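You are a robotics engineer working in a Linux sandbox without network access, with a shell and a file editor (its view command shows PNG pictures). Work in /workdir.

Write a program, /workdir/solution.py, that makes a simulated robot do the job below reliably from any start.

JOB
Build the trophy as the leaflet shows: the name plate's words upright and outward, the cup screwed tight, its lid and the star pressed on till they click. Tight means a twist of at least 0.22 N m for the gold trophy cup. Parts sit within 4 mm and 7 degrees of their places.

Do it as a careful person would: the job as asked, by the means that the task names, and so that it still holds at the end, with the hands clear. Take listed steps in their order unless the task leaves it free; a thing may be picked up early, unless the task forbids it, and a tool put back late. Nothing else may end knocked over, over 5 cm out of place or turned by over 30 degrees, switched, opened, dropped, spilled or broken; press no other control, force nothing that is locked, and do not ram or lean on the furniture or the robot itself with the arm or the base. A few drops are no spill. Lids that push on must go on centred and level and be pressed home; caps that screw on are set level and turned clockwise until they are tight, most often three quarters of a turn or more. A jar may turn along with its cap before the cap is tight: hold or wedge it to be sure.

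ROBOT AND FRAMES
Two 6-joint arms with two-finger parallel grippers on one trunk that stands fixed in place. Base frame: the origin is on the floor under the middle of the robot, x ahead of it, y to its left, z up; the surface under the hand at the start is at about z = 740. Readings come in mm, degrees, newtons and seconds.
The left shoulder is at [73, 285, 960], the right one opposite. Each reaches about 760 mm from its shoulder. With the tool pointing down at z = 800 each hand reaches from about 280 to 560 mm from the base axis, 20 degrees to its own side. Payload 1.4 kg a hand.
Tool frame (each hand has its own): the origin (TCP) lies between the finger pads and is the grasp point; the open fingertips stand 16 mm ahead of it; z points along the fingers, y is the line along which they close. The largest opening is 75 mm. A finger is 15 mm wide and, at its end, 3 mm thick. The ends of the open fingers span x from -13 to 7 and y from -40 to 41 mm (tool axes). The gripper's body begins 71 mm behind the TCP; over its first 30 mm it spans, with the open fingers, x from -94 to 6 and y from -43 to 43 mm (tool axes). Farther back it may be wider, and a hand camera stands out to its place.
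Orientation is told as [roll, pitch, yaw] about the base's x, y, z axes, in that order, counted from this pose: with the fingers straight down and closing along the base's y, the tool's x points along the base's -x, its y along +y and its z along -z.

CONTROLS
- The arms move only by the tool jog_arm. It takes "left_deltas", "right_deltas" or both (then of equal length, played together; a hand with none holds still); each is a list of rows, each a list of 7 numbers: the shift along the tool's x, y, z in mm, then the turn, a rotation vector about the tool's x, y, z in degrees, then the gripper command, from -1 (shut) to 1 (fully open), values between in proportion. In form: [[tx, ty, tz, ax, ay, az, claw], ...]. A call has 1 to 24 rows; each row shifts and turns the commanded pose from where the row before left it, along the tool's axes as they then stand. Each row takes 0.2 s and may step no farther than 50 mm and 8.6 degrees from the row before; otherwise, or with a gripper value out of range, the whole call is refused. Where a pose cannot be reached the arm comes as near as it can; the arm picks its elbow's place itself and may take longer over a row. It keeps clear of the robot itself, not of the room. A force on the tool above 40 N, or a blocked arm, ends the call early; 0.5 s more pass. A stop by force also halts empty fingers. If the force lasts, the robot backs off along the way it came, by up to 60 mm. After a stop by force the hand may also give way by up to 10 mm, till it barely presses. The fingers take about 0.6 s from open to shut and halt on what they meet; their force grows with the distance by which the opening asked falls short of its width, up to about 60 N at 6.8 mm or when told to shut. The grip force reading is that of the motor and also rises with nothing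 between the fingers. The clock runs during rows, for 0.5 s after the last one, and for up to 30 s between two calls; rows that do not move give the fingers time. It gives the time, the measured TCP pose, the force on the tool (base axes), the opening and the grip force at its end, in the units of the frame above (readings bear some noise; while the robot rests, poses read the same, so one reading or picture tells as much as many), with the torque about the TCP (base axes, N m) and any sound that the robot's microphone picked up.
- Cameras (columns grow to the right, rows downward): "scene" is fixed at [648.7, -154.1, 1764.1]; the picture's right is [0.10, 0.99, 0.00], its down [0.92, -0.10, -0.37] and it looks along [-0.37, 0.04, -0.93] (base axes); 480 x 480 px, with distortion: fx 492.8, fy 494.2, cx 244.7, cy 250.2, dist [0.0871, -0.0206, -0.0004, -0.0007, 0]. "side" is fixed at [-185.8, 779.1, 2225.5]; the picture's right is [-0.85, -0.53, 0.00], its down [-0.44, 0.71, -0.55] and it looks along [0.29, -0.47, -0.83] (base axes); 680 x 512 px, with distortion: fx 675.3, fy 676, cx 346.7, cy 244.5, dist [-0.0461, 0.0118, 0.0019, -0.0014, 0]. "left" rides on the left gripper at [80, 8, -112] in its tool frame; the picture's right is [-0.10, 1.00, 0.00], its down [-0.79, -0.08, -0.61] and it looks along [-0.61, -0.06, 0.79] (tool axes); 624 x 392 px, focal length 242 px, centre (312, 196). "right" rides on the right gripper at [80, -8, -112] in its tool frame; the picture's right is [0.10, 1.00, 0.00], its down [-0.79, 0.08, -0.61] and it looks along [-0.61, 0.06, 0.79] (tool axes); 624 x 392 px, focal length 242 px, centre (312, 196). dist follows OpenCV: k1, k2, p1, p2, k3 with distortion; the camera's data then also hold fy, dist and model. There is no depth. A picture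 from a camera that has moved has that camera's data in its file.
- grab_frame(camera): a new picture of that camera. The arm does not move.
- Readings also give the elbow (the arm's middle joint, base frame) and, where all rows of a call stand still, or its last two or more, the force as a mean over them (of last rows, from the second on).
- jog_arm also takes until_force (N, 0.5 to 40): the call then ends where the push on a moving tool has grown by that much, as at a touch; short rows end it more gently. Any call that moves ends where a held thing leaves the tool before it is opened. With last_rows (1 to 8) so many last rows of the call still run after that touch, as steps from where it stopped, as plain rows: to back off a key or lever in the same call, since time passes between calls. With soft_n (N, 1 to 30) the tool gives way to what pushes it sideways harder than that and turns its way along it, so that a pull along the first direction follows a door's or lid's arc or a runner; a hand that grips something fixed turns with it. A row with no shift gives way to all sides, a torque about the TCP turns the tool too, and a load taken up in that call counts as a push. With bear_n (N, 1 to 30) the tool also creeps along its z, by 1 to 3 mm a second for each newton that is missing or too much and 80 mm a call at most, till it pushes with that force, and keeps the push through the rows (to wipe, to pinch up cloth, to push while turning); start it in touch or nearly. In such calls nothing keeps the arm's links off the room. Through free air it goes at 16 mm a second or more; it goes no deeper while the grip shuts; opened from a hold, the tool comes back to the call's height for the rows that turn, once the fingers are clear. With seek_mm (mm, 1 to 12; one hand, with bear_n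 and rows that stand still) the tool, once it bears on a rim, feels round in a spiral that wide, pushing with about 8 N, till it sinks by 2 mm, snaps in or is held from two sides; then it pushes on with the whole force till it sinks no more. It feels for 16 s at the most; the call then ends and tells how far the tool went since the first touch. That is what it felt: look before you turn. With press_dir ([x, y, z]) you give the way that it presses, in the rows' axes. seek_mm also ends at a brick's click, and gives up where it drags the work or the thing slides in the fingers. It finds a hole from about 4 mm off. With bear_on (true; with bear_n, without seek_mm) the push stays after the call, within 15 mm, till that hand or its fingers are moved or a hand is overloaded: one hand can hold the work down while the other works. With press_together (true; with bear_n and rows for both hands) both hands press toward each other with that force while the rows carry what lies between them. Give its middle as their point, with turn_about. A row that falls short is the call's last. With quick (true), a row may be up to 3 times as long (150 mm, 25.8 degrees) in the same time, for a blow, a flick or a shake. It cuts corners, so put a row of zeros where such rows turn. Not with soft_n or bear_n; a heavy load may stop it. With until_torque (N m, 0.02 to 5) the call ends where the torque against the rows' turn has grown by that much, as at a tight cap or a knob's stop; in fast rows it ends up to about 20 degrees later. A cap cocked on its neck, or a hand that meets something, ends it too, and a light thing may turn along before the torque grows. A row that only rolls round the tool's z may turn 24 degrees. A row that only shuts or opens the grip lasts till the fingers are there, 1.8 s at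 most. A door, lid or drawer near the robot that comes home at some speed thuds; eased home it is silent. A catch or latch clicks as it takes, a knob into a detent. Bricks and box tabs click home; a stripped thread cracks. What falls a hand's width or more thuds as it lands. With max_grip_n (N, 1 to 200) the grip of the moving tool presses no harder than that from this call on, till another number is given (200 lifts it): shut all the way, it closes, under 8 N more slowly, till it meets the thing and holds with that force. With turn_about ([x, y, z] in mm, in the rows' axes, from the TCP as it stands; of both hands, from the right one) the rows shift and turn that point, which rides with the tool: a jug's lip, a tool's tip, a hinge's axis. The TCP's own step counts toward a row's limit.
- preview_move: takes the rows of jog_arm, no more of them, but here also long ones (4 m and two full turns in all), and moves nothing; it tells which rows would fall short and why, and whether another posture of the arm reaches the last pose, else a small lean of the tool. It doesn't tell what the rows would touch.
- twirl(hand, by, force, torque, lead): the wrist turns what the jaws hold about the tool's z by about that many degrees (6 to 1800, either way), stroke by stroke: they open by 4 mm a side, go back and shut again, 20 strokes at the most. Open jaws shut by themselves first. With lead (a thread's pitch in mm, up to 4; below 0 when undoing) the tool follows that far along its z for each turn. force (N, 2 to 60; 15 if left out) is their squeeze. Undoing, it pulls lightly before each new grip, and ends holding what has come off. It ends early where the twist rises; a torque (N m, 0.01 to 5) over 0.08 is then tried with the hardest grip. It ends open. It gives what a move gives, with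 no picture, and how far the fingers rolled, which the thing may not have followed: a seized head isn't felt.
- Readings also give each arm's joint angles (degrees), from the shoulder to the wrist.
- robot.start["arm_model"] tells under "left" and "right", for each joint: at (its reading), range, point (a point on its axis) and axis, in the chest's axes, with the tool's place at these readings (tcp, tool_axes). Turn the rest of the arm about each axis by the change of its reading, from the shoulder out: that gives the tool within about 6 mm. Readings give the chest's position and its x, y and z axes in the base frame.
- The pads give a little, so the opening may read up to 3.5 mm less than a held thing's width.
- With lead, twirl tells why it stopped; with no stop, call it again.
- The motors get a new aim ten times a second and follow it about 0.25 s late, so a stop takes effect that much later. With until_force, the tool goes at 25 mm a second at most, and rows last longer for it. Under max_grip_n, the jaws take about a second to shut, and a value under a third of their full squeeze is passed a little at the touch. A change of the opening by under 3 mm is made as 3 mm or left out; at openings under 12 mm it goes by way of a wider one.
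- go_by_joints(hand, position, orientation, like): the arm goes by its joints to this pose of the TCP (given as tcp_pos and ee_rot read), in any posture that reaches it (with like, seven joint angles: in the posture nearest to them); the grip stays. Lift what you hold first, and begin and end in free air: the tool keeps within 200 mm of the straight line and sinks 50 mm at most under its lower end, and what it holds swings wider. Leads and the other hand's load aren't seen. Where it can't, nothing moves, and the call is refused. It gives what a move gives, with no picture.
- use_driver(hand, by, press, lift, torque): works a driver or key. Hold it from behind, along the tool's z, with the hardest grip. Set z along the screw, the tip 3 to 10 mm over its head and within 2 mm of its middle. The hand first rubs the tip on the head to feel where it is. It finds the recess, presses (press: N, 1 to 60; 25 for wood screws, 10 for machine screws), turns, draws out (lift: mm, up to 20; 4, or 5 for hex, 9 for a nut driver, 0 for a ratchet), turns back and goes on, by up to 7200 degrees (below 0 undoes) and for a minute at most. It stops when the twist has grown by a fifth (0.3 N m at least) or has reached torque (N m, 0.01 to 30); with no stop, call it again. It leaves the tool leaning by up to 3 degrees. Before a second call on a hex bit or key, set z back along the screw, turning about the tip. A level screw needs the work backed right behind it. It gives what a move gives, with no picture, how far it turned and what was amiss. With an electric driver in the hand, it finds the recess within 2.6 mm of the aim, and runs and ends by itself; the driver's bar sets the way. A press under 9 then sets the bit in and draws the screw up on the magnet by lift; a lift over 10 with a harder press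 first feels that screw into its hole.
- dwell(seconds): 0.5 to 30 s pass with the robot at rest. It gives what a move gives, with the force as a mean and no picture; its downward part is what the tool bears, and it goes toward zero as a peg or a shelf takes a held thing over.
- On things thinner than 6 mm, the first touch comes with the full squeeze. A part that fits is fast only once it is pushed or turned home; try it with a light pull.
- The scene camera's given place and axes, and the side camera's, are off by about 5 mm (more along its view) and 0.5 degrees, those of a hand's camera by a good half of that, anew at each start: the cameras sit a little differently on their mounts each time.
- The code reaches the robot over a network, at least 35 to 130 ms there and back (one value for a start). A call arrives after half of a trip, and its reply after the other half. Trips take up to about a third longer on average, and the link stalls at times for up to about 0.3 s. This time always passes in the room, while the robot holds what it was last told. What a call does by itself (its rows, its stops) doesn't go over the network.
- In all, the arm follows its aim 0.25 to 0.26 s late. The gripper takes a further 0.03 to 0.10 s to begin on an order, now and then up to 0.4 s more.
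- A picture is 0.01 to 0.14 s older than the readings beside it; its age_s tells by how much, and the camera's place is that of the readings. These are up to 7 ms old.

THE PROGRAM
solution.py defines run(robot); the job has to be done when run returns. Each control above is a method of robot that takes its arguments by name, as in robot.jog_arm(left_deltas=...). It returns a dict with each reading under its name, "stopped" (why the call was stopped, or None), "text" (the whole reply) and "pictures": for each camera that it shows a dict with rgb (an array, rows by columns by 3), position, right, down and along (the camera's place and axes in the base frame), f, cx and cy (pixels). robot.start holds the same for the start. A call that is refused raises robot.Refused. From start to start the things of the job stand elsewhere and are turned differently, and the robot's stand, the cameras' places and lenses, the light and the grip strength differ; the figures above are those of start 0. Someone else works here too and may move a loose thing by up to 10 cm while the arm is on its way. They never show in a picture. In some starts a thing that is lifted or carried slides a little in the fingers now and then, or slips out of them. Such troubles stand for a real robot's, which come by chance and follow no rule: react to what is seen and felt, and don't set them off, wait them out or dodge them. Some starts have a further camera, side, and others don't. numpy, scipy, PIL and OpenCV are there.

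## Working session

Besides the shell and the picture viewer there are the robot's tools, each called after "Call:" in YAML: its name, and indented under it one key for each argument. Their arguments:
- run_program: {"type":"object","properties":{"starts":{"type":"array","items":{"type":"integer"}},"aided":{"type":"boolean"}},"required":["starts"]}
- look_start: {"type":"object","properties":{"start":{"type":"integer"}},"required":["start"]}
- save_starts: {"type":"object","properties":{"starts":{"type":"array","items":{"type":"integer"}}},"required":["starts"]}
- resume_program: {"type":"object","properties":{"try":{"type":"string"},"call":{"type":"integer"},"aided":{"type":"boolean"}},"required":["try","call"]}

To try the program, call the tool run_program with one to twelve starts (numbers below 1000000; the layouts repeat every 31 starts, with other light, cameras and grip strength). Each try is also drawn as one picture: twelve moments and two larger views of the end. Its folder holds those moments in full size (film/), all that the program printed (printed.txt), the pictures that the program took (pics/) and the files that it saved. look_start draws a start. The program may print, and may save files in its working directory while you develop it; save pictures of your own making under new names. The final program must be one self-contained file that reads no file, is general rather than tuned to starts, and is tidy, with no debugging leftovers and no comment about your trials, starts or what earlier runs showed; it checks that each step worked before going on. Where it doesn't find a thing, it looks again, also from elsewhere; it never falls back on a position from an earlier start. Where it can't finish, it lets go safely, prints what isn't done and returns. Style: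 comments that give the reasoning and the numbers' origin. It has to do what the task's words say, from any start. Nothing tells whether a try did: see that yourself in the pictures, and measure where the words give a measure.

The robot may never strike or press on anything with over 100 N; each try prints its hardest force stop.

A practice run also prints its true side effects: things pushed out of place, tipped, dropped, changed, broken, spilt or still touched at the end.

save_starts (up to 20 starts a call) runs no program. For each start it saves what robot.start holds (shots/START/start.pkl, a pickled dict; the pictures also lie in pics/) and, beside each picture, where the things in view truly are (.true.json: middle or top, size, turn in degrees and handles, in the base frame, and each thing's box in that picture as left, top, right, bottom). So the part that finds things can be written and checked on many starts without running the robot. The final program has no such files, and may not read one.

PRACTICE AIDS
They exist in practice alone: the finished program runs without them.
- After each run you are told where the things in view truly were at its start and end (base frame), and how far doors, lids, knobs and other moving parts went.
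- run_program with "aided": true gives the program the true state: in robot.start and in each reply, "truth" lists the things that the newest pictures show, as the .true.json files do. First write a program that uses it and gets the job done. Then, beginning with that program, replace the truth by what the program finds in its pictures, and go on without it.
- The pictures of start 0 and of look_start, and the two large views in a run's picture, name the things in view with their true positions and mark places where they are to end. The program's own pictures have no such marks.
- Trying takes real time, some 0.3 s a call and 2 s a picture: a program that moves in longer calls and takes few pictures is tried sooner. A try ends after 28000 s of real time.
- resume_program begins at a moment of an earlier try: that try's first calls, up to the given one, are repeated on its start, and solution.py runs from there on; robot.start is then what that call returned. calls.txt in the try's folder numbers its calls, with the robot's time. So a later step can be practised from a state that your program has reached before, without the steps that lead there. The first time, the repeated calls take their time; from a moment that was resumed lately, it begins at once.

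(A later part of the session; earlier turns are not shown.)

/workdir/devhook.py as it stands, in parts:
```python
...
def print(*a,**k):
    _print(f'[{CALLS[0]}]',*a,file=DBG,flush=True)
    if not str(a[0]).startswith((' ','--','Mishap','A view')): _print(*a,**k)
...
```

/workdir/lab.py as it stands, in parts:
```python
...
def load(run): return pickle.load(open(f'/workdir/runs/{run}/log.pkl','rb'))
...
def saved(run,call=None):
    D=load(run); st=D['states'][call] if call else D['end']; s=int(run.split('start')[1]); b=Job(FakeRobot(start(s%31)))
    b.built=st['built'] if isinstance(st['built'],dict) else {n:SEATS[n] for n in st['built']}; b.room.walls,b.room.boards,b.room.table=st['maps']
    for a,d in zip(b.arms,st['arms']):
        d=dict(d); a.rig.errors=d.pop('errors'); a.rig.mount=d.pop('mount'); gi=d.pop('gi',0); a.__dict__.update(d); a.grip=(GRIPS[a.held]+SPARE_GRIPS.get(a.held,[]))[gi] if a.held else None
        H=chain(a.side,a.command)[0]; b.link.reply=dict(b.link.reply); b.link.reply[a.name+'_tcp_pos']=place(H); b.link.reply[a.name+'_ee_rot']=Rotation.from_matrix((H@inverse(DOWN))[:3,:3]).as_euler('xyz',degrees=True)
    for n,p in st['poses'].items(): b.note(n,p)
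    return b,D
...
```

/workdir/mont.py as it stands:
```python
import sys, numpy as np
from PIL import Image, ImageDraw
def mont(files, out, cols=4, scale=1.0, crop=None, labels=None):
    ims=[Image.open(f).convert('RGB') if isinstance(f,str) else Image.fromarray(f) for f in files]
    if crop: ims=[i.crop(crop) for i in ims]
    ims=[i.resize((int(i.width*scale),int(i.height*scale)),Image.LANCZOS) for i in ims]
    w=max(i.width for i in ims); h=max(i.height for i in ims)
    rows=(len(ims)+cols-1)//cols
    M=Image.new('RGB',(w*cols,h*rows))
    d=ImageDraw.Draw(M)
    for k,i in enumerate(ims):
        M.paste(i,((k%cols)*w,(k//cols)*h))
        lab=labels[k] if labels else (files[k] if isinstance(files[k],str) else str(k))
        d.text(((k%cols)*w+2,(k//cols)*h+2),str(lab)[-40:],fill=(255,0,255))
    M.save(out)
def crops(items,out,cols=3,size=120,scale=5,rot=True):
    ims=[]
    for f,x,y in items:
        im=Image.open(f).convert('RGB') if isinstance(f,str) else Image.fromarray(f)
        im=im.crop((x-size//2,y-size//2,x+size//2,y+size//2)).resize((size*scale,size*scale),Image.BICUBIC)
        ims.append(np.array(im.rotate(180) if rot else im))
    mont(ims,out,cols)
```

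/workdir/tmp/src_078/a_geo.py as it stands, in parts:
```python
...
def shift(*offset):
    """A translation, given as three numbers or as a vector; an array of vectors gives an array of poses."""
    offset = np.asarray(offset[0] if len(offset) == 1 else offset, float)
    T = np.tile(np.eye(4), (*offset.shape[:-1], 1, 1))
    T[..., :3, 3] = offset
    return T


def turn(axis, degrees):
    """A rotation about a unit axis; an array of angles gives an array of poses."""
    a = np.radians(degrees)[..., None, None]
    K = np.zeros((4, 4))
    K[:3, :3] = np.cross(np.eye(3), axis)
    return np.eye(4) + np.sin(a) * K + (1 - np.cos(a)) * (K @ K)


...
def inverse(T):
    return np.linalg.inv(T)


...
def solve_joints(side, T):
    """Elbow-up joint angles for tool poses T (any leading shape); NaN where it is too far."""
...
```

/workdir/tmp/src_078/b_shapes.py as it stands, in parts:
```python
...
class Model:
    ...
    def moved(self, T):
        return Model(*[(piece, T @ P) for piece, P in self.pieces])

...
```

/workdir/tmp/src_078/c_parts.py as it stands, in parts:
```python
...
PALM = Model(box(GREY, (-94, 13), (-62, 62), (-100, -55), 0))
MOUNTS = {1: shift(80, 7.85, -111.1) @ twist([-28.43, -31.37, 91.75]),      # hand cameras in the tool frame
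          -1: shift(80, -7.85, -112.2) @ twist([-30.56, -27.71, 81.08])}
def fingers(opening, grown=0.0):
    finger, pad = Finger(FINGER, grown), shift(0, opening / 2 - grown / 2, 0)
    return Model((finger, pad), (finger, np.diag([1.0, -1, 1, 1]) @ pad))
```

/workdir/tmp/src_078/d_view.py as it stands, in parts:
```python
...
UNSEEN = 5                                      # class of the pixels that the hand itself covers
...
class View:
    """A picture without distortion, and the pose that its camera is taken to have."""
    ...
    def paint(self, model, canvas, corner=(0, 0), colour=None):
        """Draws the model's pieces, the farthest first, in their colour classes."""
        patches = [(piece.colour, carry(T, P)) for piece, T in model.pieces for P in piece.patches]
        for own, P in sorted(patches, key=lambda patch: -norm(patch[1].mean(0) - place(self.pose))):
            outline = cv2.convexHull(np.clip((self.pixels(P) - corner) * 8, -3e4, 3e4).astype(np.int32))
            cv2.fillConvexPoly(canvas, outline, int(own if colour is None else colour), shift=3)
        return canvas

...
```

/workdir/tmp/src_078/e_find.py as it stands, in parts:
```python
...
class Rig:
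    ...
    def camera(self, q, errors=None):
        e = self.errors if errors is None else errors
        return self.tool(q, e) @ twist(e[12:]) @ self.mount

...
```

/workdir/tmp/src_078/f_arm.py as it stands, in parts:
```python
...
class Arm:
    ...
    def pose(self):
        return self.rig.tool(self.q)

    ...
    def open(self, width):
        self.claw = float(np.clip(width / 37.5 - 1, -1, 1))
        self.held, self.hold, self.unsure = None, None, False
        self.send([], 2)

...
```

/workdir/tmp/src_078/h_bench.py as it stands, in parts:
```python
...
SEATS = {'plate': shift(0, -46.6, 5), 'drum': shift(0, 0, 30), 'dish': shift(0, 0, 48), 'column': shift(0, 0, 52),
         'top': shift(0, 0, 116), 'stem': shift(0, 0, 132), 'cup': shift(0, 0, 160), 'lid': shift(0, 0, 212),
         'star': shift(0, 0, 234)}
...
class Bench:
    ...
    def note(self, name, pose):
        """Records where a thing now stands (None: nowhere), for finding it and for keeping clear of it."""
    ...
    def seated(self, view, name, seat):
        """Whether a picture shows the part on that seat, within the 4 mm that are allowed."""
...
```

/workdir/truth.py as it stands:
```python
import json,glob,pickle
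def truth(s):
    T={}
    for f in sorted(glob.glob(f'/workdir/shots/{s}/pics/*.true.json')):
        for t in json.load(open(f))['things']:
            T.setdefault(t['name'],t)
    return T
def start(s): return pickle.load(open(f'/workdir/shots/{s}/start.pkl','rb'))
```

View /workdir/tmp/m.png

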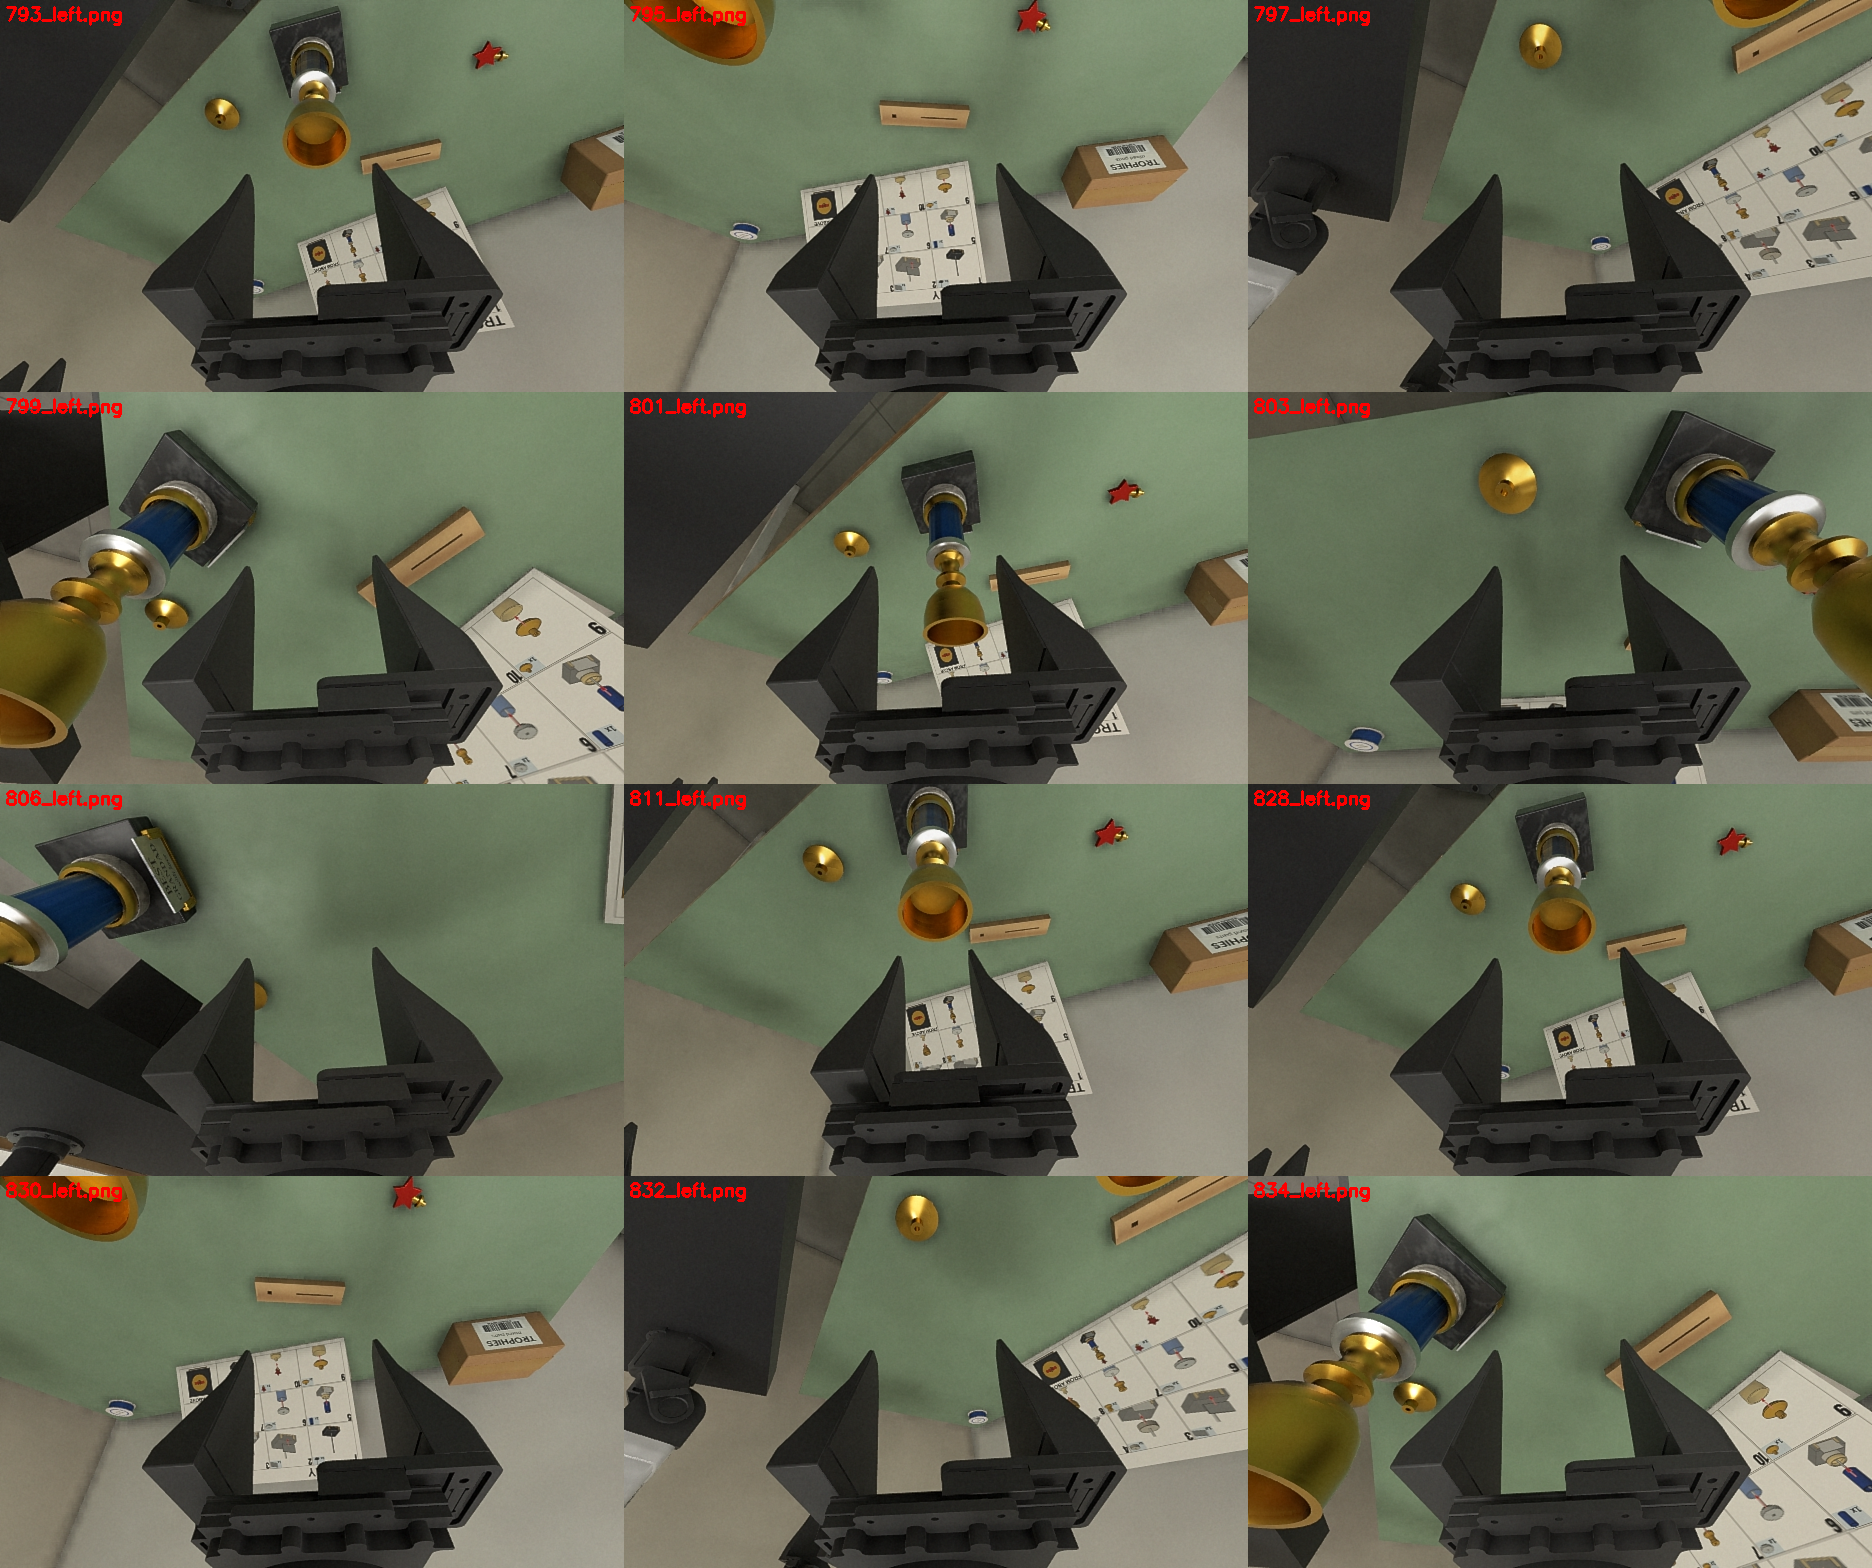

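```bash
cd /workdir && python build.py x7.py && cat x7.py 2>/dev/null | head -60; cat src/e_find.py
```

```text
def experiment(b):
    done={'kit found':bool(RESUME),'cup screwed tight':'cup' in b.built and b.built['cup'][2,3]<161}
    try:
        if RESUME and RECOVER: b.recover(None,RECOVER>1)
        for what,*step in b.steps():
            if done.get(what) or step[0] in b.built: continue
            b.attempt(*step); mark(what)
            if what=='kit found': compare(b.poses)
            if what==STOP: return
        print('ALL DONE')
    finally:
        if not STOP: b.stand_clear(); tr(b,'base','plate','cup','lid','star')


# ---------------------------------------------------------------------------------------------
# Finding things on the table, and measuring the arms' errors by them.
# ---------------------------------------------------------------------------------------------

# 'rack' is the stand with the name plate in it.
KIT = ('base', 'rack', 'drum', 'dish', 'column', 'top', 'stem', 'cup', 'lid', 'star')
ROUND = KIT[2:-1]
STANDING = (10, 10, 10, 0.02, 0.02, 0.02)       # spreads for View.fit: a round part on the table
TURNED = (10, 10, 10, 0.02, 0.02, 10)           # the same for a thing whose heading shows
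SYMMETRY = {'base': 4, 'rack': 2, 'stand': 2, 'plate': 2, 'star': 5}      # headings with nearly the same outline


def merit(view, model, fit):
    """0 to 1: how well edges and colours together bear a fit out."""
    return np.sqrt(fit.support * view.likeness(model.moved(fit.pose)))


def sightings(view, name, model, fallen=False):
    """(merit, pose) of the thing tried on every patch of its colour; if it may have fallen, also toppled."""
    # The first piece is a thing's body; a half-built trophy is best told by its blue column.
    body = Model(model.pieces[0], *(pair for pair in model.pieces[1:] if pair[0].colour == BLUE))
    rests = [(1, resting(name))] + [(0.9, rest) for rest in toppled(name) if fallen]
    # A patch may run into a neighbour's, the robot's shelf or a deep shadow, so patches are also cut at their necks.
    blobs = [blob for neck in (0, 6, 12, 20) for blob in view.blobs([body.pieces[-1][0].colour], neck)]
    blobs = [(middle, area, axis) for k, (middle, area, axis) in enumerate(blobs)
             if not any(norm(middle - other) < 0.1 * area ** 0.5 and size < 1.3 * area for other, size, _ in blobs[:k])]
    tries = [(odds * score, T) for blob in blobs for odds, rest in rests
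             for score, T in match(view, name, model, body, rest, *blob)]
    found = []
    for score, T in sorted(tries, key=lambda pair: -pair[0]):
        if all(norm(carry(T, model.middle) - carry(other, model.middle)) > 25 for _, other in found):
            found.append((score, T))
    return found


def match(view, name, model, body, rest, middle, area, long_axis):
    """Yields merit and pose of the thing resting on one patch of colour, unless it is quite unlike it."""
    body = body.moved(rest)
    patch = Model(body.pieces[-1])
    spot = view.on_level(middle, TABLE + patch.middle[2]) - patch.middle * Z
    folds = SYMMETRY.get(name, 1 if abs(rest[2, 2]) > 0.99 else 2)
    yaws = np.arange(0, 360 / SYMMETRY.get(name, 1), 12) if folds > 1 else [0]
    if SYMMETRY.get(name) == 2:
        yaws = [heading(np.subtract(*view.on_level([middle + long_axis, middle], TABLE)))]
    guesses = [shift(spot) @ turn(Z, yaw) for yaw in yaws]
    outline = cv2.convexHull(view.pixels(carry(guesses[0], patch.points)).astype(np.float32))
    if norm(spot - place(view.pose)) > 1600 or not 0.3 < area / max(cv2.contourArea(outline), 1) < 1.8:
        return
    guess = max(guesses, key=lambda T: view.likeness(body.moved(T)))
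    if view.likeness(body.moved(guess)) < 0.35:
        return
    if folds == 1:
        fit = view.fit(model, guess @ rest, STANDING, 7)
    else:
        rough = view.fit(body, guess, TURNED, 7).pose
        fits = [view.fit(model, rough @ turn(Z, 360 * k / folds) @ rest, TURNED) for k in range(folds)]
        fit = max(fits, key=lambda fit: merit(view, model, fit))
    yield merit(view, model, fit), on_table(view, model, fit.pose, rest)


def on_table(view, model, T, rest):
    """Slides a fitted pose along the line of sight till the thing rests on the table."""
    way = carry(T, model.middle) - place(view.pose)
    return shift(way * (TABLE + rest[2, 3] - T[2, 3]) / way[2]) @ T


def fit_together(views, model, T, others):
    """A thing's pose by several pictures together, free to rise and to tilt. T may lie inside the others."""
    for reach, cover in ((12, None), (6, others), (3, others)):
        middle = carry(T, model.middle)
        H, g = np.eye(6) / 20 ** 2, np.zeros(6)
        for view in views:
            fit = view.fit(model, T, [10] * 6, reach, cover)
            if (score := merit(view, model, fit)) > 0.5:
                # To a fit's own doubt add the arm's, 1.5 mm and a degree, and the blur's 4 percent of the distance.
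                ray = np.r_[middle - place(view.pose), 0, 0, 0]
                doubt = inverse(fit.information + 1e-4 * np.eye(6)) + np.diag([2.25] * 3 + [1] * 3)
                W = 2 * score ** 4 * inverse(doubt + 0.04 ** 2 * np.outer(ray, ray))
                H, g = H + W, g + W @ np.r_[carry(fit.pose, model.middle) - middle, rotvec(fit.pose @ inverse(T))]
        step = np.linalg.solve(H, g)
        T = shift(step[:3]) @ about(middle, twist(step[3:])) @ T
    return T


def akin(T, U):
    """1 for equal poses; falls off over the 5 mm and 10 degrees by which single sightings differ."""
    return np.exp(-norm(place(T) - place(U)) / 5 - norm(rotvec(T @ inverse(U))) / 10)


def identify(seen, taken=()):
    """The pose of each thing, by vote over its sightings (name: list). No two share a spot, nor one of those taken."""
    names, spots, votes = list(seen), list(taken), []
    for name in names:
        for score, T in seen[name]:
            middle = carry(T, MODELS[name].middle)[:2]
            k = next((k for k, spot in enumerate(spots) if norm(spot - middle) < 25), len(spots))
            if score > 0.5 and k >= len(taken):
                spots += [middle] * (k == len(spots))
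                votes.append((name, k, score ** 4, T))
    tally = np.zeros((len(names), len(spots)))
    for name, k, weight, _ in votes:
        tally[names.index(name), k] += weight
    poses = {}
    for row, k in zip(*linear_sum_assignment(-tally)):
        own = [(weight, T) for name, spot, weight, T in votes if (name, spot) == (names[row], k)]
        if tally[row, k] > 0.4:
            poses[names[row]] = max((T for _, T in own), key=lambda T: sum(weight * akin(T, U) for weight, U in own))
    return poses


class Rig:
    """Where an arm's tool and camera truly are, given the joint angles that it reads.

    The errors are six joint offsets, a shift of the shoulder, a shift of the tool and a turn of
    the camera. Their spreads follow the job sheet: 2 to 6 degrees, mostly in the wrist.
    """

    SPREAD = np.r_[1.5, 1.5, 1.5, 5, 3, 3, [15] * 3, [0.5] * 3, [0.3] * 3]
    SAG = np.array([0, 0.4, 0.3, 0.9, 2.4, 0]) / 300    # degrees per mm of the hand's lever, measured

    def __init__(self, side):
        self.side, self.mount, self.errors = side, MOUNTS[side], np.zeros(len(self.SPREAD))

    def sag(self, q):
        tool, places, axes = chain(self.side, q)
        weight_at = place(tool @ shift(-44, 0, -90))
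        return self.SAG * (np.cross(axes, weight_at[..., None, :] - places) @ -Z)

    def tool(self, q, errors=None):
        e = self.errors if errors is None else errors
        return shift(e[6:9]) @ chain(self.side, q + e[:6] + self.sag(q))[0] @ shift(e[9:12])

    def joints(self, T):
        e = self.errors
        q = solve_joints(self.side, shift(-e[6:9]) @ T @ shift(-e[9:12])) - e[:6]
        return q - self.sag(q - self.sag(q))

    def camera(self, q, errors=None):
        e = self.errors if errors is None else errors
        return self.tool(q, e) @ twist(e[12:]) @ self.mount

    def measure_mount(self, views):
        """The open fingers show where the camera sits (about 3 mm and 0.3 degrees off its drawing)."""
        views = [view.posed(MOUNTS[self.side]) for view in views]
        for view in views:
            view.cover = PALM
        poses = np.array([view.fit(fingers(75), np.eye(4), [3] * 3 + [0.3] * 3, 14).pose for view in views])
        self.mount = inverse(shift(np.median(place(poses), 0)) @ twist(np.median(rotvec(poses), 0))) @ MOUNTS[self.side]


def adjust(rigs, marks, spread, pictures, tolerance):
    """One robust step of bundle adjustment on the rigs' errors and the marks' places.

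    marks: (present places, expected places); spread: of the expected ones, per axis.
    pictures: (rig, joint angles, [(mark's index, its place in the camera frame, covariance)]).
    Each picture is also allowed its own 1 mm and 0.15 degrees, for sag and play in the joints.
    """
    places, expected = marks
    n = len(Rig.SPREAD)
    state = np.concatenate([rig.errors for rig in rigs] + [(places - expected).ravel()])
    H = np.diag(1 / np.concatenate([Rig.SPREAD] * len(rigs) + [spread] * len(places)) ** 2.0)
    g = -H @ state
    for rig, q, seen in pictures:
        if not seen:
            continue
        index, points, covariances = (np.array(column) for column in zip(*seen))
        C, first = rig.camera(q), n * rigs.index(rig)
        world = carry(C, points)
        misfit = world - places[index]
        J = np.zeros((len(seen), 3, len(state)))
        for k, nudge in enumerate(np.eye(n) * 0.01):
            J[:, :, first + k] = (carry(rig.camera(q, rig.errors + nudge), points) - world) / 0.01
        play = np.vstack([np.c_[np.eye(3), np.radians(0.15) * np.cross(np.eye(3), p - place(C))] for p in world])
        S = play @ play.T
        for k, covariance in enumerate(C[:3, :3] @ covariances @ C[:3, :3].T):
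            rows = slice(3 * k, 3 * k + 3)
            J[k, :, n * len(rigs) + 3 * index[k]:][:, :3] = -np.eye(3)
            distance = misfit[k] @ np.linalg.solve(covariance + tolerance ** 2 * np.eye(3), misfit[k])
            S[rows, rows] += covariance * (1 + distance) ** 2
        J = J.reshape(-1, len(state))
        weighted = np.linalg.solve(S, J).T
        H, g = H + weighted @ J, g - weighted @ misfit.ravel()
    step = np.linalg.solve(H, g)
    for k, rig in enumerate(rigs):
        rig.errors = rig.errors + step[n * k:n * k + n]
    places += step[n * len(rigs):].reshape(-1, 3)


def small_blobs(view):
    """Middles (pixels) of the patches that have the size of a part, from the stem to the base."""
    found = []
    for middle, area, _ in view.blobs([GREY, GOLD, RED, BLUE]):
        distance = norm(view.on_level(middle, TABLE) - place(view.pose))
        if 300 < area * (distance / view.f) ** 2 < 20000 and distance < 1600:
            found.append(middle)
    return np.reshape(found, (-1, 2))


def align_roughly(rig, views, marks):
    """Brings a hand's pictures into line with the marks that the fixed camera has found."""
    pairs = [(view, small_blobs(view)) for view in views]
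    pairs = [(view, view.posed(np.eye(4)).rays(blobs)) for view, blobs in pairs if len(blobs)]
    wrists = np.mgrid[-10:10.1:2, -8:8.1:2, -8:8.1:2].reshape(3, -1).T
    score = np.zeros(len(wrists))
    for view, rays in pairs:
        C = inverse(rig.camera(view.reading + np.c_[0 * wrists, wrists]))
        ways = marks @ C[:, :3, :3].transpose(0, 2, 1) + place(C)[:, None]
        cosines = (ways / norm(ways, axis=2, keepdims=True) @ rays.T).max(1)
        score += np.exp((cosines - 1) / np.radians(2.5) ** 2).sum(1)
    rig.errors[3:6] += wrists[score.argmax()]
    places = marks.copy()
    for tolerance in (20, 20, 15, 10, 7, 5, 5):
        pictures = []
        for view, rays in pairs:
            ways = carry(inverse(rig.camera(view.reading)), places)
            nearest = (ways / norm(ways, axis=1, keepdims=True) @ rays.T).argmax(0)
            pictures.append((rig, view.reading, [(k, ray * norm(ways[k]), 16 * np.eye(3) + 1e5 * np.outer(ray, ray))
                                                 for k, ray in zip(nearest, rays)]))
        adjust([rig], (places, marks), [6, 6, 10], pictures, tolerance)


def calibrate(surveys, poses):
    """Refines the rigs and the things' poses by the edges in all pictures; surveys: {rig: views}."""
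    names = list(poses)
    expected = np.array([carry(poses[name], MODELS[name].middle) for name in names])
    places = expected.copy()
    for reach in (8, 3):
        pictures, turns = [], {name: [0.0] for name in names}
        for rig, views in surveys.items():
            for view in views:
                view, seen = view.posed(rig.camera(view.reading)), []
                for k, name in enumerate(names):
                    model, R = MODELS[name], view.pose[:3, :3]
                    others = sum((MODELS[other].moved(poses[other]) for other in names if other != name and
                                  norm(place(poses[other]) - places[k]) < 150), Model())
                    fit = view.fit(model, poses[name], TURNED if name in SYMMETRY else STANDING, reach, others)
                    if merit(view, model, fit) > 0.55:
                        point = carry(inverse(view.pose) @ fit.pose, model.middle)
                        # Blur may make a small thing look a few percent larger or smaller: nearer or farther.
                        covariance = R.T @ np.linalg.inv(fit.information[:3, :3] + 1e-4 * np.eye(3)) @ R
                        seen.append((k, point, covariance + 0.04 ** 2 * np.outer(point, point) + 0.1 * np.eye(3)))
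                        turns[name].append(rotvec(fit.pose @ inverse(poses[name]))[2])
                pictures.append((rig, view.reading, seen))
        for tolerance in (6, 3, 2, 2):
            adjust(list(surveys), (places, expected), [50, 50, 0.3], pictures, tolerance)
        for k, name in enumerate(names):
            T = turn(Z, np.median(turns[name])) @ poses[name]
            poses[name] = shift((places[k] - carry(T, MODELS[name].middle)) * [1, 1, 0]) @ T
```

Call:
run_program:
  starts: [2034,2016]
  aided: true

```text
start 2034: the program ran to its end; ended at 1459 s after 833 calls; force stops 0; side effects: none; picture: runs/079_start2034/film.png
truly, at the start (base frame, mm): trophy base middle [495.0, -37.0, 824.0], turned -39.0 degrees; silver name plate middle [570.0, 187.0, 763.0], turned -112.0 degrees; white marble drum middle [435.0, 226.0, 749.0], turned -83.0 degrees; gold column dish middle [309.0, -208.0, 746.0], turned -158.0 degrees; blue column middle [372.0, 302.0, 775.0], turned 83.0 degrees; silver column top middle [320.0, -96.0, 748.0], turned -124.0 degrees; gold cup stem middle [275.0, 34.0, 754.0], turned 49.0 degrees; gold trophy cup middle [618.0, -105.0, 769.0], turned 59.0 degrees; gold cup lid middle [485.0, -309.0, 755.0], turned -164.0 degrees; red star middle [464.0, 343.0, 746.0], turned -39.0 degrees; parts stand middle [561.0, 164.0, 747.0], turned -112.0 degrees
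truly, at the end (base frame, mm): trophy base middle [312.0, 153.0, 824.0], turned 67.0 degrees; silver name plate middle [353.0, 136.0, 764.0], turned 67.0 degrees; white marble drum middle [310.0, 155.0, 779.0], turned 117.0 degrees; gold column dish middle [310.0, 154.0, 794.0], turned 87.0 degrees; blue column middle [310.0, 154.0, 827.0], turned -95.0 degrees; silver column top middle [310.0, 154.0, 864.0], turned 115.0 degrees; gold cup stem middle [310.0, 154.0, 885.0], turned -147.0 degrees; gold trophy cup middle [309.0, 154.0, 928.0], turned 111.0 degrees; gold cup lid middle [309.0, 154.0, 966.0], turned -90.0 degrees; red star middle [309.0, 154.0, 998.0], turned -113.0 degrees
ALL DONE

start 2016: the program ran to its end; ended at 1174 s after 697 calls; force stops 0; side effects: none; picture: runs/079_start2016/film.png
truly, at the start (base frame, mm): trophy base middle [224.0, -150.0, 824.0], turned 44.0 degrees; silver name plate middle [503.0, 53.0, 763.0], turned -122.0 degrees; white marble drum middle [286.0, 10.0, 749.0], turned 126.0 degrees; gold column dish middle [229.0, -316.0, 746.0], turned -61.0 degrees; blue column middle [481.0, -102.0, 775.0], turned 111.0 degrees; silver column top middle [361.0, -159.0, 748.0], turned -65.0 degrees; gold cup stem middle [290.0, 170.0, 754.0], turned 14.0 degrees; gold trophy cup middle [366.0, -302.0, 769.0], turned 15.0 degrees; gold cup lid middle [474.0, -217.0, 755.0], turned -163.0 degrees; red star middle [491.0, 161.0, 746.0], turned 47.0 degrees; parts stand middle [490.0, 31.0, 747.0], turned -122.0 degrees; leaflet middle [675.0, -186.0, 873.0], turned -89.0 degrees
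truly, at the end (base frame, mm): trophy base middle [253.0, -126.0, 824.0], turned 160.0 degrees; silver name plate middle [268.0, -84.0, 764.0], turned 160.0 degrees; white marble drum middle [252.0, -128.0, 779.0], turned 99.0 degrees; gold column dish middle [252.0, -128.0, 794.0], turned -100.0 degrees; blue column middle [252.0, -127.0, 827.0], turned 100.0 degrees; silver column top middle [252.0, -128.0, 863.0], turned -79.0 degrees; gold cup stem middle [252.0, -128.0, 885.0], turned -36.0 degrees; gold trophy cup middle [252.0, -128.0, 928.0], turned 177.0 degrees; gold cup lid middle [252.0, -128.0, 966.0], turned -139.0 degrees; red star middle [252.0, -128.0, 998.0], turned -21.0 degrees
ALL DONE
```

```bash
cd /workdir && grep -n -A40 "Mishap" runs/079_start2034/dbg.txt | grep -v "tap\|hold" | cut -c1-170 | head -90; echo ======; grep -n -A2 "Mishap" runs/079_start2016/dbg.txt | cut -c1-170
```

```text
6:[58] Mishap: the base is not where it was.
7-[58]  insert_plate>turn_base_for_plate>move>fetch>locate
8-[59]   truth base [569.0, 15.0, 824.0] y-37 t0 | plate [570.0, 187.0, 763.0] y-112 t2 | drum [435.0, 226.0, 749.0] y-83 t0 | dish [309.0, -208.0, 746.0] y-158 t0 | colu
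9-[59] -- mishap call 59 clock 136.0 cpu 34
10-[68]     sight base 0.2 0.15 [ 14.07 -15.03   0.38] [0.01 0.   1.59]
11-[68]     sight base 0.44 0.44 [59.23 35.76  1.64] [-0.01 -0.03  0.41]
12-[68]     sight plate 0.84 0.71 [ 0.3   1.01 -0.09] [ 0.   -0.02 -0.07]
13-[68]     sight drum 0.26 0.0 [-2.72  6.49  0.12] [-0. -0.  0.]
14-[68]     sight drum 0.25 0.0 [-2.55  6.52  0.08] [-0. -0.  0.]
15-[68]     sight dish 0.81 0.89 [-0.16  1.54  1.68] [-0.   -0.02  0.  ]
16-[68]     sight column 0.88 0.86 [-0.08  1.99 -0.13] [ 0.01  0.   -0.  ]
17-[68]     sight top 0.8 0.85 [ 0.02  1.04 -0.35] [-0. -0. -0.]
18-[68]     sight stem 0.93 0.93 [-0.2   1.05 -0.08] [-0.  0. -0.]
19-[68]     sight cup 0.34 0.51 [0.32 0.94 0.08] [ 0.    0.01 -0.  ]
20-[68]     sight lid 0.89 0.9 [0.03 0.84 0.39] [-0.01 -0.01  0.  ]
21-[68]     sight star 0.23 0.0 [-29.2   -7.85  -0.65] [ 0.   -0.   -2.29]
22-[68]     sight star 0.56 0.4 [-55.46  19.25  -0.01] [-0.    0.    7.77]
23-[68]     sight stand 0.87 0.72 [ 0.38  0.79 -0.05] [ 0.   -0.01 -0.28]
24-[70]     sight base 0.17 0.13 [ 8.2  -9.64  0.41] [ 0.   -0.01  1.98]
25-[70]     sight base 0.2 0.22 [35.27 26.75  1.2 ] [-0.02 -0.02  1.26]
26-[70]     sight drum 0.92 0.91 [0.45 2.03 0.04] [0.01 0.   0.  ]
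27-[70]     sight star 0.8 0.67 [1.03 3.49 0.08] [-0.   -0.   -0.63]
28-[72]     sight base 0.15 0.12 [ 0.25 -6.39  0.06] [-0.01 -0.    1.59]
29-[72]     sight base 0.29 0.3 [44.87 27.81  1.26] [ 0.   -0.    4.48]
30-[72]     stock ['base'] {'base': array([573.48,  18.71, 740.  ])}
31-[72]   move base left 6.6 [320. 160. 740.] -149.99999999999997 40.0
32-[76]     sight base 0.88 0.73 [-0.58  0.64 -2.94] [0.08 0.08 0.16]
33-[84]     shut base 5.2 [-0.88  0.27 -0.69] [-0.13  0.03  1.2 ]
36-[96]     sight base 0.87 0.72 [-1.67 12.35 -1.1 ] [0.09 0.24 0.05]
37-[96] -- base call 96 clock 199.4 cpu 38
38-[99]     sight plate 0.85 0.82 [-2.28 -0.87 -2.72] [-0.07  0.   -0.15]
39-[106]     shut plate 60.8 [0.7  0.38 0.32] [ 0.06 -0.12  0.11]
41-[110] -- hover call 110 clock 225.9 cpu 38
43-[111]     words 0.08954533 3.3284893064658316
45-[112]     sight base 0.8 0.84 [ 2.83  1.07 -0.43] [-0.02 -0.    0.1 ]
--
142:[275] Mishap: the left arm stopped: stopped in row 11 (left hand): the held thing left the tool; the commanded pose is now the measured one.
143-[275]  thread>bring>travel>swing>_traced>follow>send
144-[276]   truth base [317.0, 172.0, 824.0] y-150 t0 | plate [294.0, 210.0, 764.0] y-150 t0 | drum [318.0, 170.0, 779.0] y-100 t0 | dish [319.0, 170.0, 794.0] y-128 t0 |
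145-[276] -- mishap call 276 clock 451.8 cpu 45
146-[284]     sight base 0.75 0.68 [-0.04  0.85  1.82] [0.03 0.28 0.26]
147-[284]     sight base 0.76 0.68 [0.   0.01 1.73] [0.02 0.3  0.01]
148-[284]     seated stem 0.2 0.07 49 0.27 [ 0.12 -0.21 -4.22]
149-[284]     sight cup 0.79 0.84 [-2.22 -0.82 -0.05] [-0. -0. -0.]
150-[284]     sight lid 0.69 0.8 [-2.69 -0.87 -0.01] [ 0. -0. -0.]
151-[284]     sight star 0.82 0.77 [-2.04 -4.08 -0.3 ] [-0.   -0.    0.82]
152-[284]     sight stand 0.82 0.71 [-4.13 -0.47  0.06] [ 0.   -0.    0.11]
153-[286]     sight base 0.0 0.0 [0. 0. 0.] [0. 0. 0.]
154-[286]     sight base 0.0 0.0 [0. 0. 0.] [0. 0. 0.]
155-[286]     seated stem 0.0 0.0 1 0.0 [0. 0. 0.]
156-[288]     sight base 0.0 0.0 [0. 0. 0.] [0. 0. 0.]
157-[288]     sight base 0.0 0.0 [0. 0. 0.] [0. 0. 0.]
158-[288]     seated stem 0.0 0.0 1 0.0 [0. 0. 0.]
159-[288]     stock ['stem'] {'stem': array([281.11,  42.48, 756.38])}
160-[288]   pass 13.4 [ 354.58 -137.9   880.72] [  2.62  30.24 109.86  51.98  43.51  56.69] [ 49.55  24.04 115.9   -7.84  85.36  83.11]
161-[292]     sight stem 0.83 0.86 [0.92 0.46 0.97] [ 0.   -0.   -0.26]
162-[300]     shut stem 30.6 [-0.17 -1.89  4.75] [-0.28  0.23  0.22]
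164-[302] -- fetched call 302 clock 491.8 cpu 49
166-[307] -- met call 307 clock 504.6 cpu 49
167-[308]     held out 0.88 [-1.21 -0.09  0.15] [-0.14 -0.28  0.  ]
168-[312]     held out 0.88 [-0.57 -0.11 -0.23] [ 0.49 -0.05 -0.  ]
169-[319]     shut stem 21.3 [ 0.07 -0.45  0.76] [-0.52 -0.33 -0.49]
171-[324]   bring stem left 1.6 1 289
173-[327]     sight base 0.77 0.69 [-0.97  0.22  1.38] [0.18 0.34 0.01]
175-[332]     sight base 0.77 0.69 [ 0.4  -0.35  1.77] [ 0.21  0.34 -0.03]
176-[332] -- over stem call 332 clock 536.8 cpu 50
179-[341]     deeper [-2.1  -0.7  -6.88] [1.8 0.6 0.5]
180-[342]     lower [0. 0.] 14.162034737623003 [ -0.24  -0.39 -14.76] [ 0.1 -0.1 -0.6]
181-[343]     lower [0. 0.] 20.76416163011288 [  0.62  -1.06 -15.96] [ 0.5  1.5 10.7]
182-[345]     lower [1.2 0. ] 19.458843301619254 [  0.57  -1.16 -15.77] [-0.9  0.6 -0.2]
--
200:[388] Mishap: the left arm stopped: stopped in row 5 (left hand): the held thing left the tool; the commanded pose is now the measured one.
201-[388]  place_cup>bring>fetch>line>_traced>follow>send
202-[389]   truth base [317.0, 172.0, 824.0] y-150 t0 | plate [294.0, 210.0, 764.0] y-150 t0 | drum [318.0, 170.0, 779.0] y-100 t0 | dish [318.0, 170.0, 794.0] y-128 t0 |
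203-[389] -- mishap call 389 clock 621.3 cpu 52
204-[400]     sight base 0.79 0.71 [0.83 0.67 1.29] [-0.05  0.23 -0.11]
205-[400]     sight base 0.79 0.7 [ 0.06 -0.01  0.95] [ 0.01  0.14 -0.  ]
206-[400]     seated cup 0.1 0.03 222 0.11 [-0.16 -0.52  1.85]
207-[400]     sight lid 0.66 0.78 [-0.26  1.63 -0.04] [-0. -0. -0.]
208-[400]     sight star 0.77 0.75 [ 0.57  0.97 -0.18] [-0.   -0.    0.09]
209-[400]     sight stand 0.83 0.71 [0.48 0.75 0.26] [ 0.   -0.   -0.16]
210-[402]     sight base 0.0 0.0 [0. 0. 0.] [0. 0. 0.]
211-[402]     sight base 0.0 0.0 [0. 0. 0.] [0. 0. 0.]
212-[402]     seated cup 0.0 0.0 38 0.0 [0.01 0.   0.31]
213-[404]     sight base 0.0 0.0 [0. 0. 0.] [0. 0. 0.]
214-[404]     sight base 0.0 0.0 [0. 0. 0.] [0. 0. 0.]
215-[404]     seated cup 0.0 0.0 1 0.0 [0. 0. 0.]
216-[404]     stock ['cup'] {'cup': array([302.99, -18.28, 740.  ])}
217-[404]   bring cup left 0.3 10 289
218-[407]     sight cup 0.89 0.92 [-2.9   0.57  5.93] [-0.09  0.03  0.  ]
======
35:[119] Mishap: the drum is not where it was.
36-[119]  thread>bring>fetch>locate
37-[120]   truth base [253.0, -118.0, 824.0] y180 t0 | plate [254.0, -74.0, 764.0] y-180 t2 | drum [358.0, 54.0, 749.0] y123 t0 | dish [229.0, -316.0, 746.0] y-61 t0 | co
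--
105:[220] Mishap: the fingers did not close on the dish as they should.
106-[220]  thread>bring>fetch>close_on
107-[221]   truth base [253.0, -118.0, 824.0] y180 t0 | plate [254.0, -75.0, 764.0] y180 t0 | drum [253.0, -122.0, 779.0] y119 t0 | dish [229.0, -316.0, 746.0] y-61 t0 | 
```

```bash
cd /workdir && export OMP_NUM_THREADS=1; cat runs/078_start2034/pics/793_left.json | head -c 600; echo; cat > tmp/re2034.py <<'EOF'
from lab import *
import json
from PIL import Image
def picview(arm,path,opening=75):
    J=json.load(open(path[:-4]+'.json')); J['rgb']=np.array(Image.open(path).convert('RGB'))
    for k in ('position','right','down','along'): J[k]=np.array(J[k])
    v=View(J,arm.table_hue); q=solve_joints(arm.side,v.pose@inverse(MOUNTS[arm.side])); v.reading=q; v.pose=arm.rig.camera(q)
    v.cover=(fingers(opening,1)+PALM).moved(v.pose@inverse(arm.rig.mount)); v.paint(v.cover,v.labels,colour=UNSEEN); return v
if __name__=='__main__':
    b,D=saved('079_start2034'); del D
    for n in ('lid','star'): b.built.pop(n)
    arm=b.arms[0]
    for k in (618,620,622,653,655,657,688,690,692,793,795,797,799,801,803,811):
        b.note('base',shift(305,141,740)@turn(Z,65)); v=picview(arm,f'runs/078_start2034/pics/{k}_left.png')
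        out=io.StringIO() if 0 else None
        print(k); print('   ->',b.seated(v,'lid',SEATS['lid']))
EOF
python tmp/re2034.py 2>&1 | grep -v "sight base" | paste - - - | cut -c1-160; sed -n 100,125p runs/079_start2016/dbg.txt | cut -c1-200
```

```text
{"position": [217.9, 213.9, 1127.1], "right": [0.6463, 0.7628, 0.0226], "down": [0.528, -0.4683, 0.7084], "along": [0.551, -0.4459, -0.7054], "f": 241.9, "cx": 312.0, "cy": 196.0, "age_s": 0.029}
618	    seated lid 0.66 0.17 40 0.78 [-0.17 -0.52 -3.47]	   -> False
620	    seated lid 0.56 0.23 43 0.73 [-0.39  0.18 -3.06]	   -> False
622	    seated lid 0.7 0.46 16 0.76 [2.81 1.23 2.59]	   -> False
653	    seated lid 0.65 0.13 32 0.77 [ 0.01 -0.41 -3.18]	   -> False
655	    seated lid 0.54 0.17 46 0.72 [-0.45  0.13 -3.14]	   -> False
657	    seated lid 0.85 0.63 20 0.85 [2.77 1.11 2.32]	   -> True
688	    seated lid 0.64 0.14 32 0.76 [-0.   -0.43 -3.2 ]	   -> False
690	    seated lid 0.34 0.18 38 0.54 [ 0.25  0.32 -4.73]	   -> False
692	    seated lid 0.73 0.58 22 0.77 [2.84 1.2  2.21]	   -> True
793	    seated lid 0.66 0.24 34 0.78 [ 0.04 -0.43 -3.15]	   -> False
795	    seated lid 0.52 0.16 46 0.7 [-0.29  0.3  -3.02]	   -> False
797	    seated lid 0.76 0.61 17 0.8 [3.05 1.23 2.33]	   -> True
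799	    seated lid 0.38 0.08 21 0.57 [ 0.06  0.68 -1.87]	   -> False
801	    seated lid 0.45 0.0 0 0.6 [ 0.06 -0.41 -1.07]	   -> False
803	    seated lid 0.0 0.0 1 0.0 [-0.  0.  0.]	   -> False
811	    seated lid 0.65 0.16 35 0.76 [-0.06 -0.53 -3.51]	   -> False
[206]     seated drum 0.89 0.8 87 0.8 [1.18 1.38 3.48]
[206] -- drum put on call 206 clock 356.0 cpu 40
[206]   bring dish right 0.5 0 266
[210]     sight dish 0.73 0.84 [-3.11  5.92  1.09] [ 0.02  0.02 -0.  ]
[218]     shut dish 0.0 [ 0.27  2.95 22.6 ] [-0.31  1.74 -0.93]
[220] Mishap: the fingers did not close on the dish as they should.
[220]  thread>bring>fetch>close_on
[221]   truth base [253.0, -118.0, 824.0] y180 t0 | plate [254.0, -75.0, 764.0] y180 t0 | drum [253.0, -122.0, 779.0] y119 t0 | dish [229.0, -316.0, 746.0] y-61 t0 | column [481.0, -102.0, 775.0] y111
[221] -- mishap call 221 clock 378.7 cpu 41
[230]     sight base 0.84 0.81 [ 0.61 -1.45  2.04] [0.24 0.19 0.51]
[230]     sight dish 0.0 0.0 [0. 0. 0.] [-0.  0.  0.]
[230]     sight dish 0.0 0.0 [0. 0. 0.] [-0.  0.  0.]
[230]     sight column 0.75 0.78 [ 0.6  -0.41 -0.66] [ 0.02 -0.   -0.  ]
[230]     sight top 0.81 0.87 [ 0.44 -0.64  0.46] [-0.   -0.01 -0.  ]
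[230]     sight stem 0.81 0.86 [-0.62 -1.51 -0.05] [-0.  0. -0.]
[230]     sight cup 0.0 0.0 [0. 0. 0.] [ 0. -0. -0.]
[230]     sight cup 0.0 0.0 [0. 0. 0.] [ 0. -0. -0.]
[230]     sight lid 0.85 0.88 [ 0.8  -0.46 -0.06] [ 0. -0. -0.]
[230]     sight star 0.74 0.64 [-0.78 -0.31 -0.02] [-0.   -0.   -0.15]
[230]     sight stand 0.93 0.75 [ 0.02 -0.46  0.56] [ 0.02 -0.02  0.07]
[232]     sight dish 0.0 0.0 [0. 0. 0.] [-0.  0.  0.]
[232]     sight dish 0.0 0.0 [0. 0. 0.] [-0.  0.  0.]
[232]     sight cup 0.0 0.0 [0. 0. 0.] [ 0. -0. -0.]
[232]     sight cup 0.0 0.0 [0. 0. 0.] [ 0. -0. -0.]
[234]     sight dish 0.0 0.0 [0. 0. 0.] [-0.  0.  0.]
[234]     sight dish 0.0 0.0 [0. 0. 0.] [-0.  0.  0.]
```

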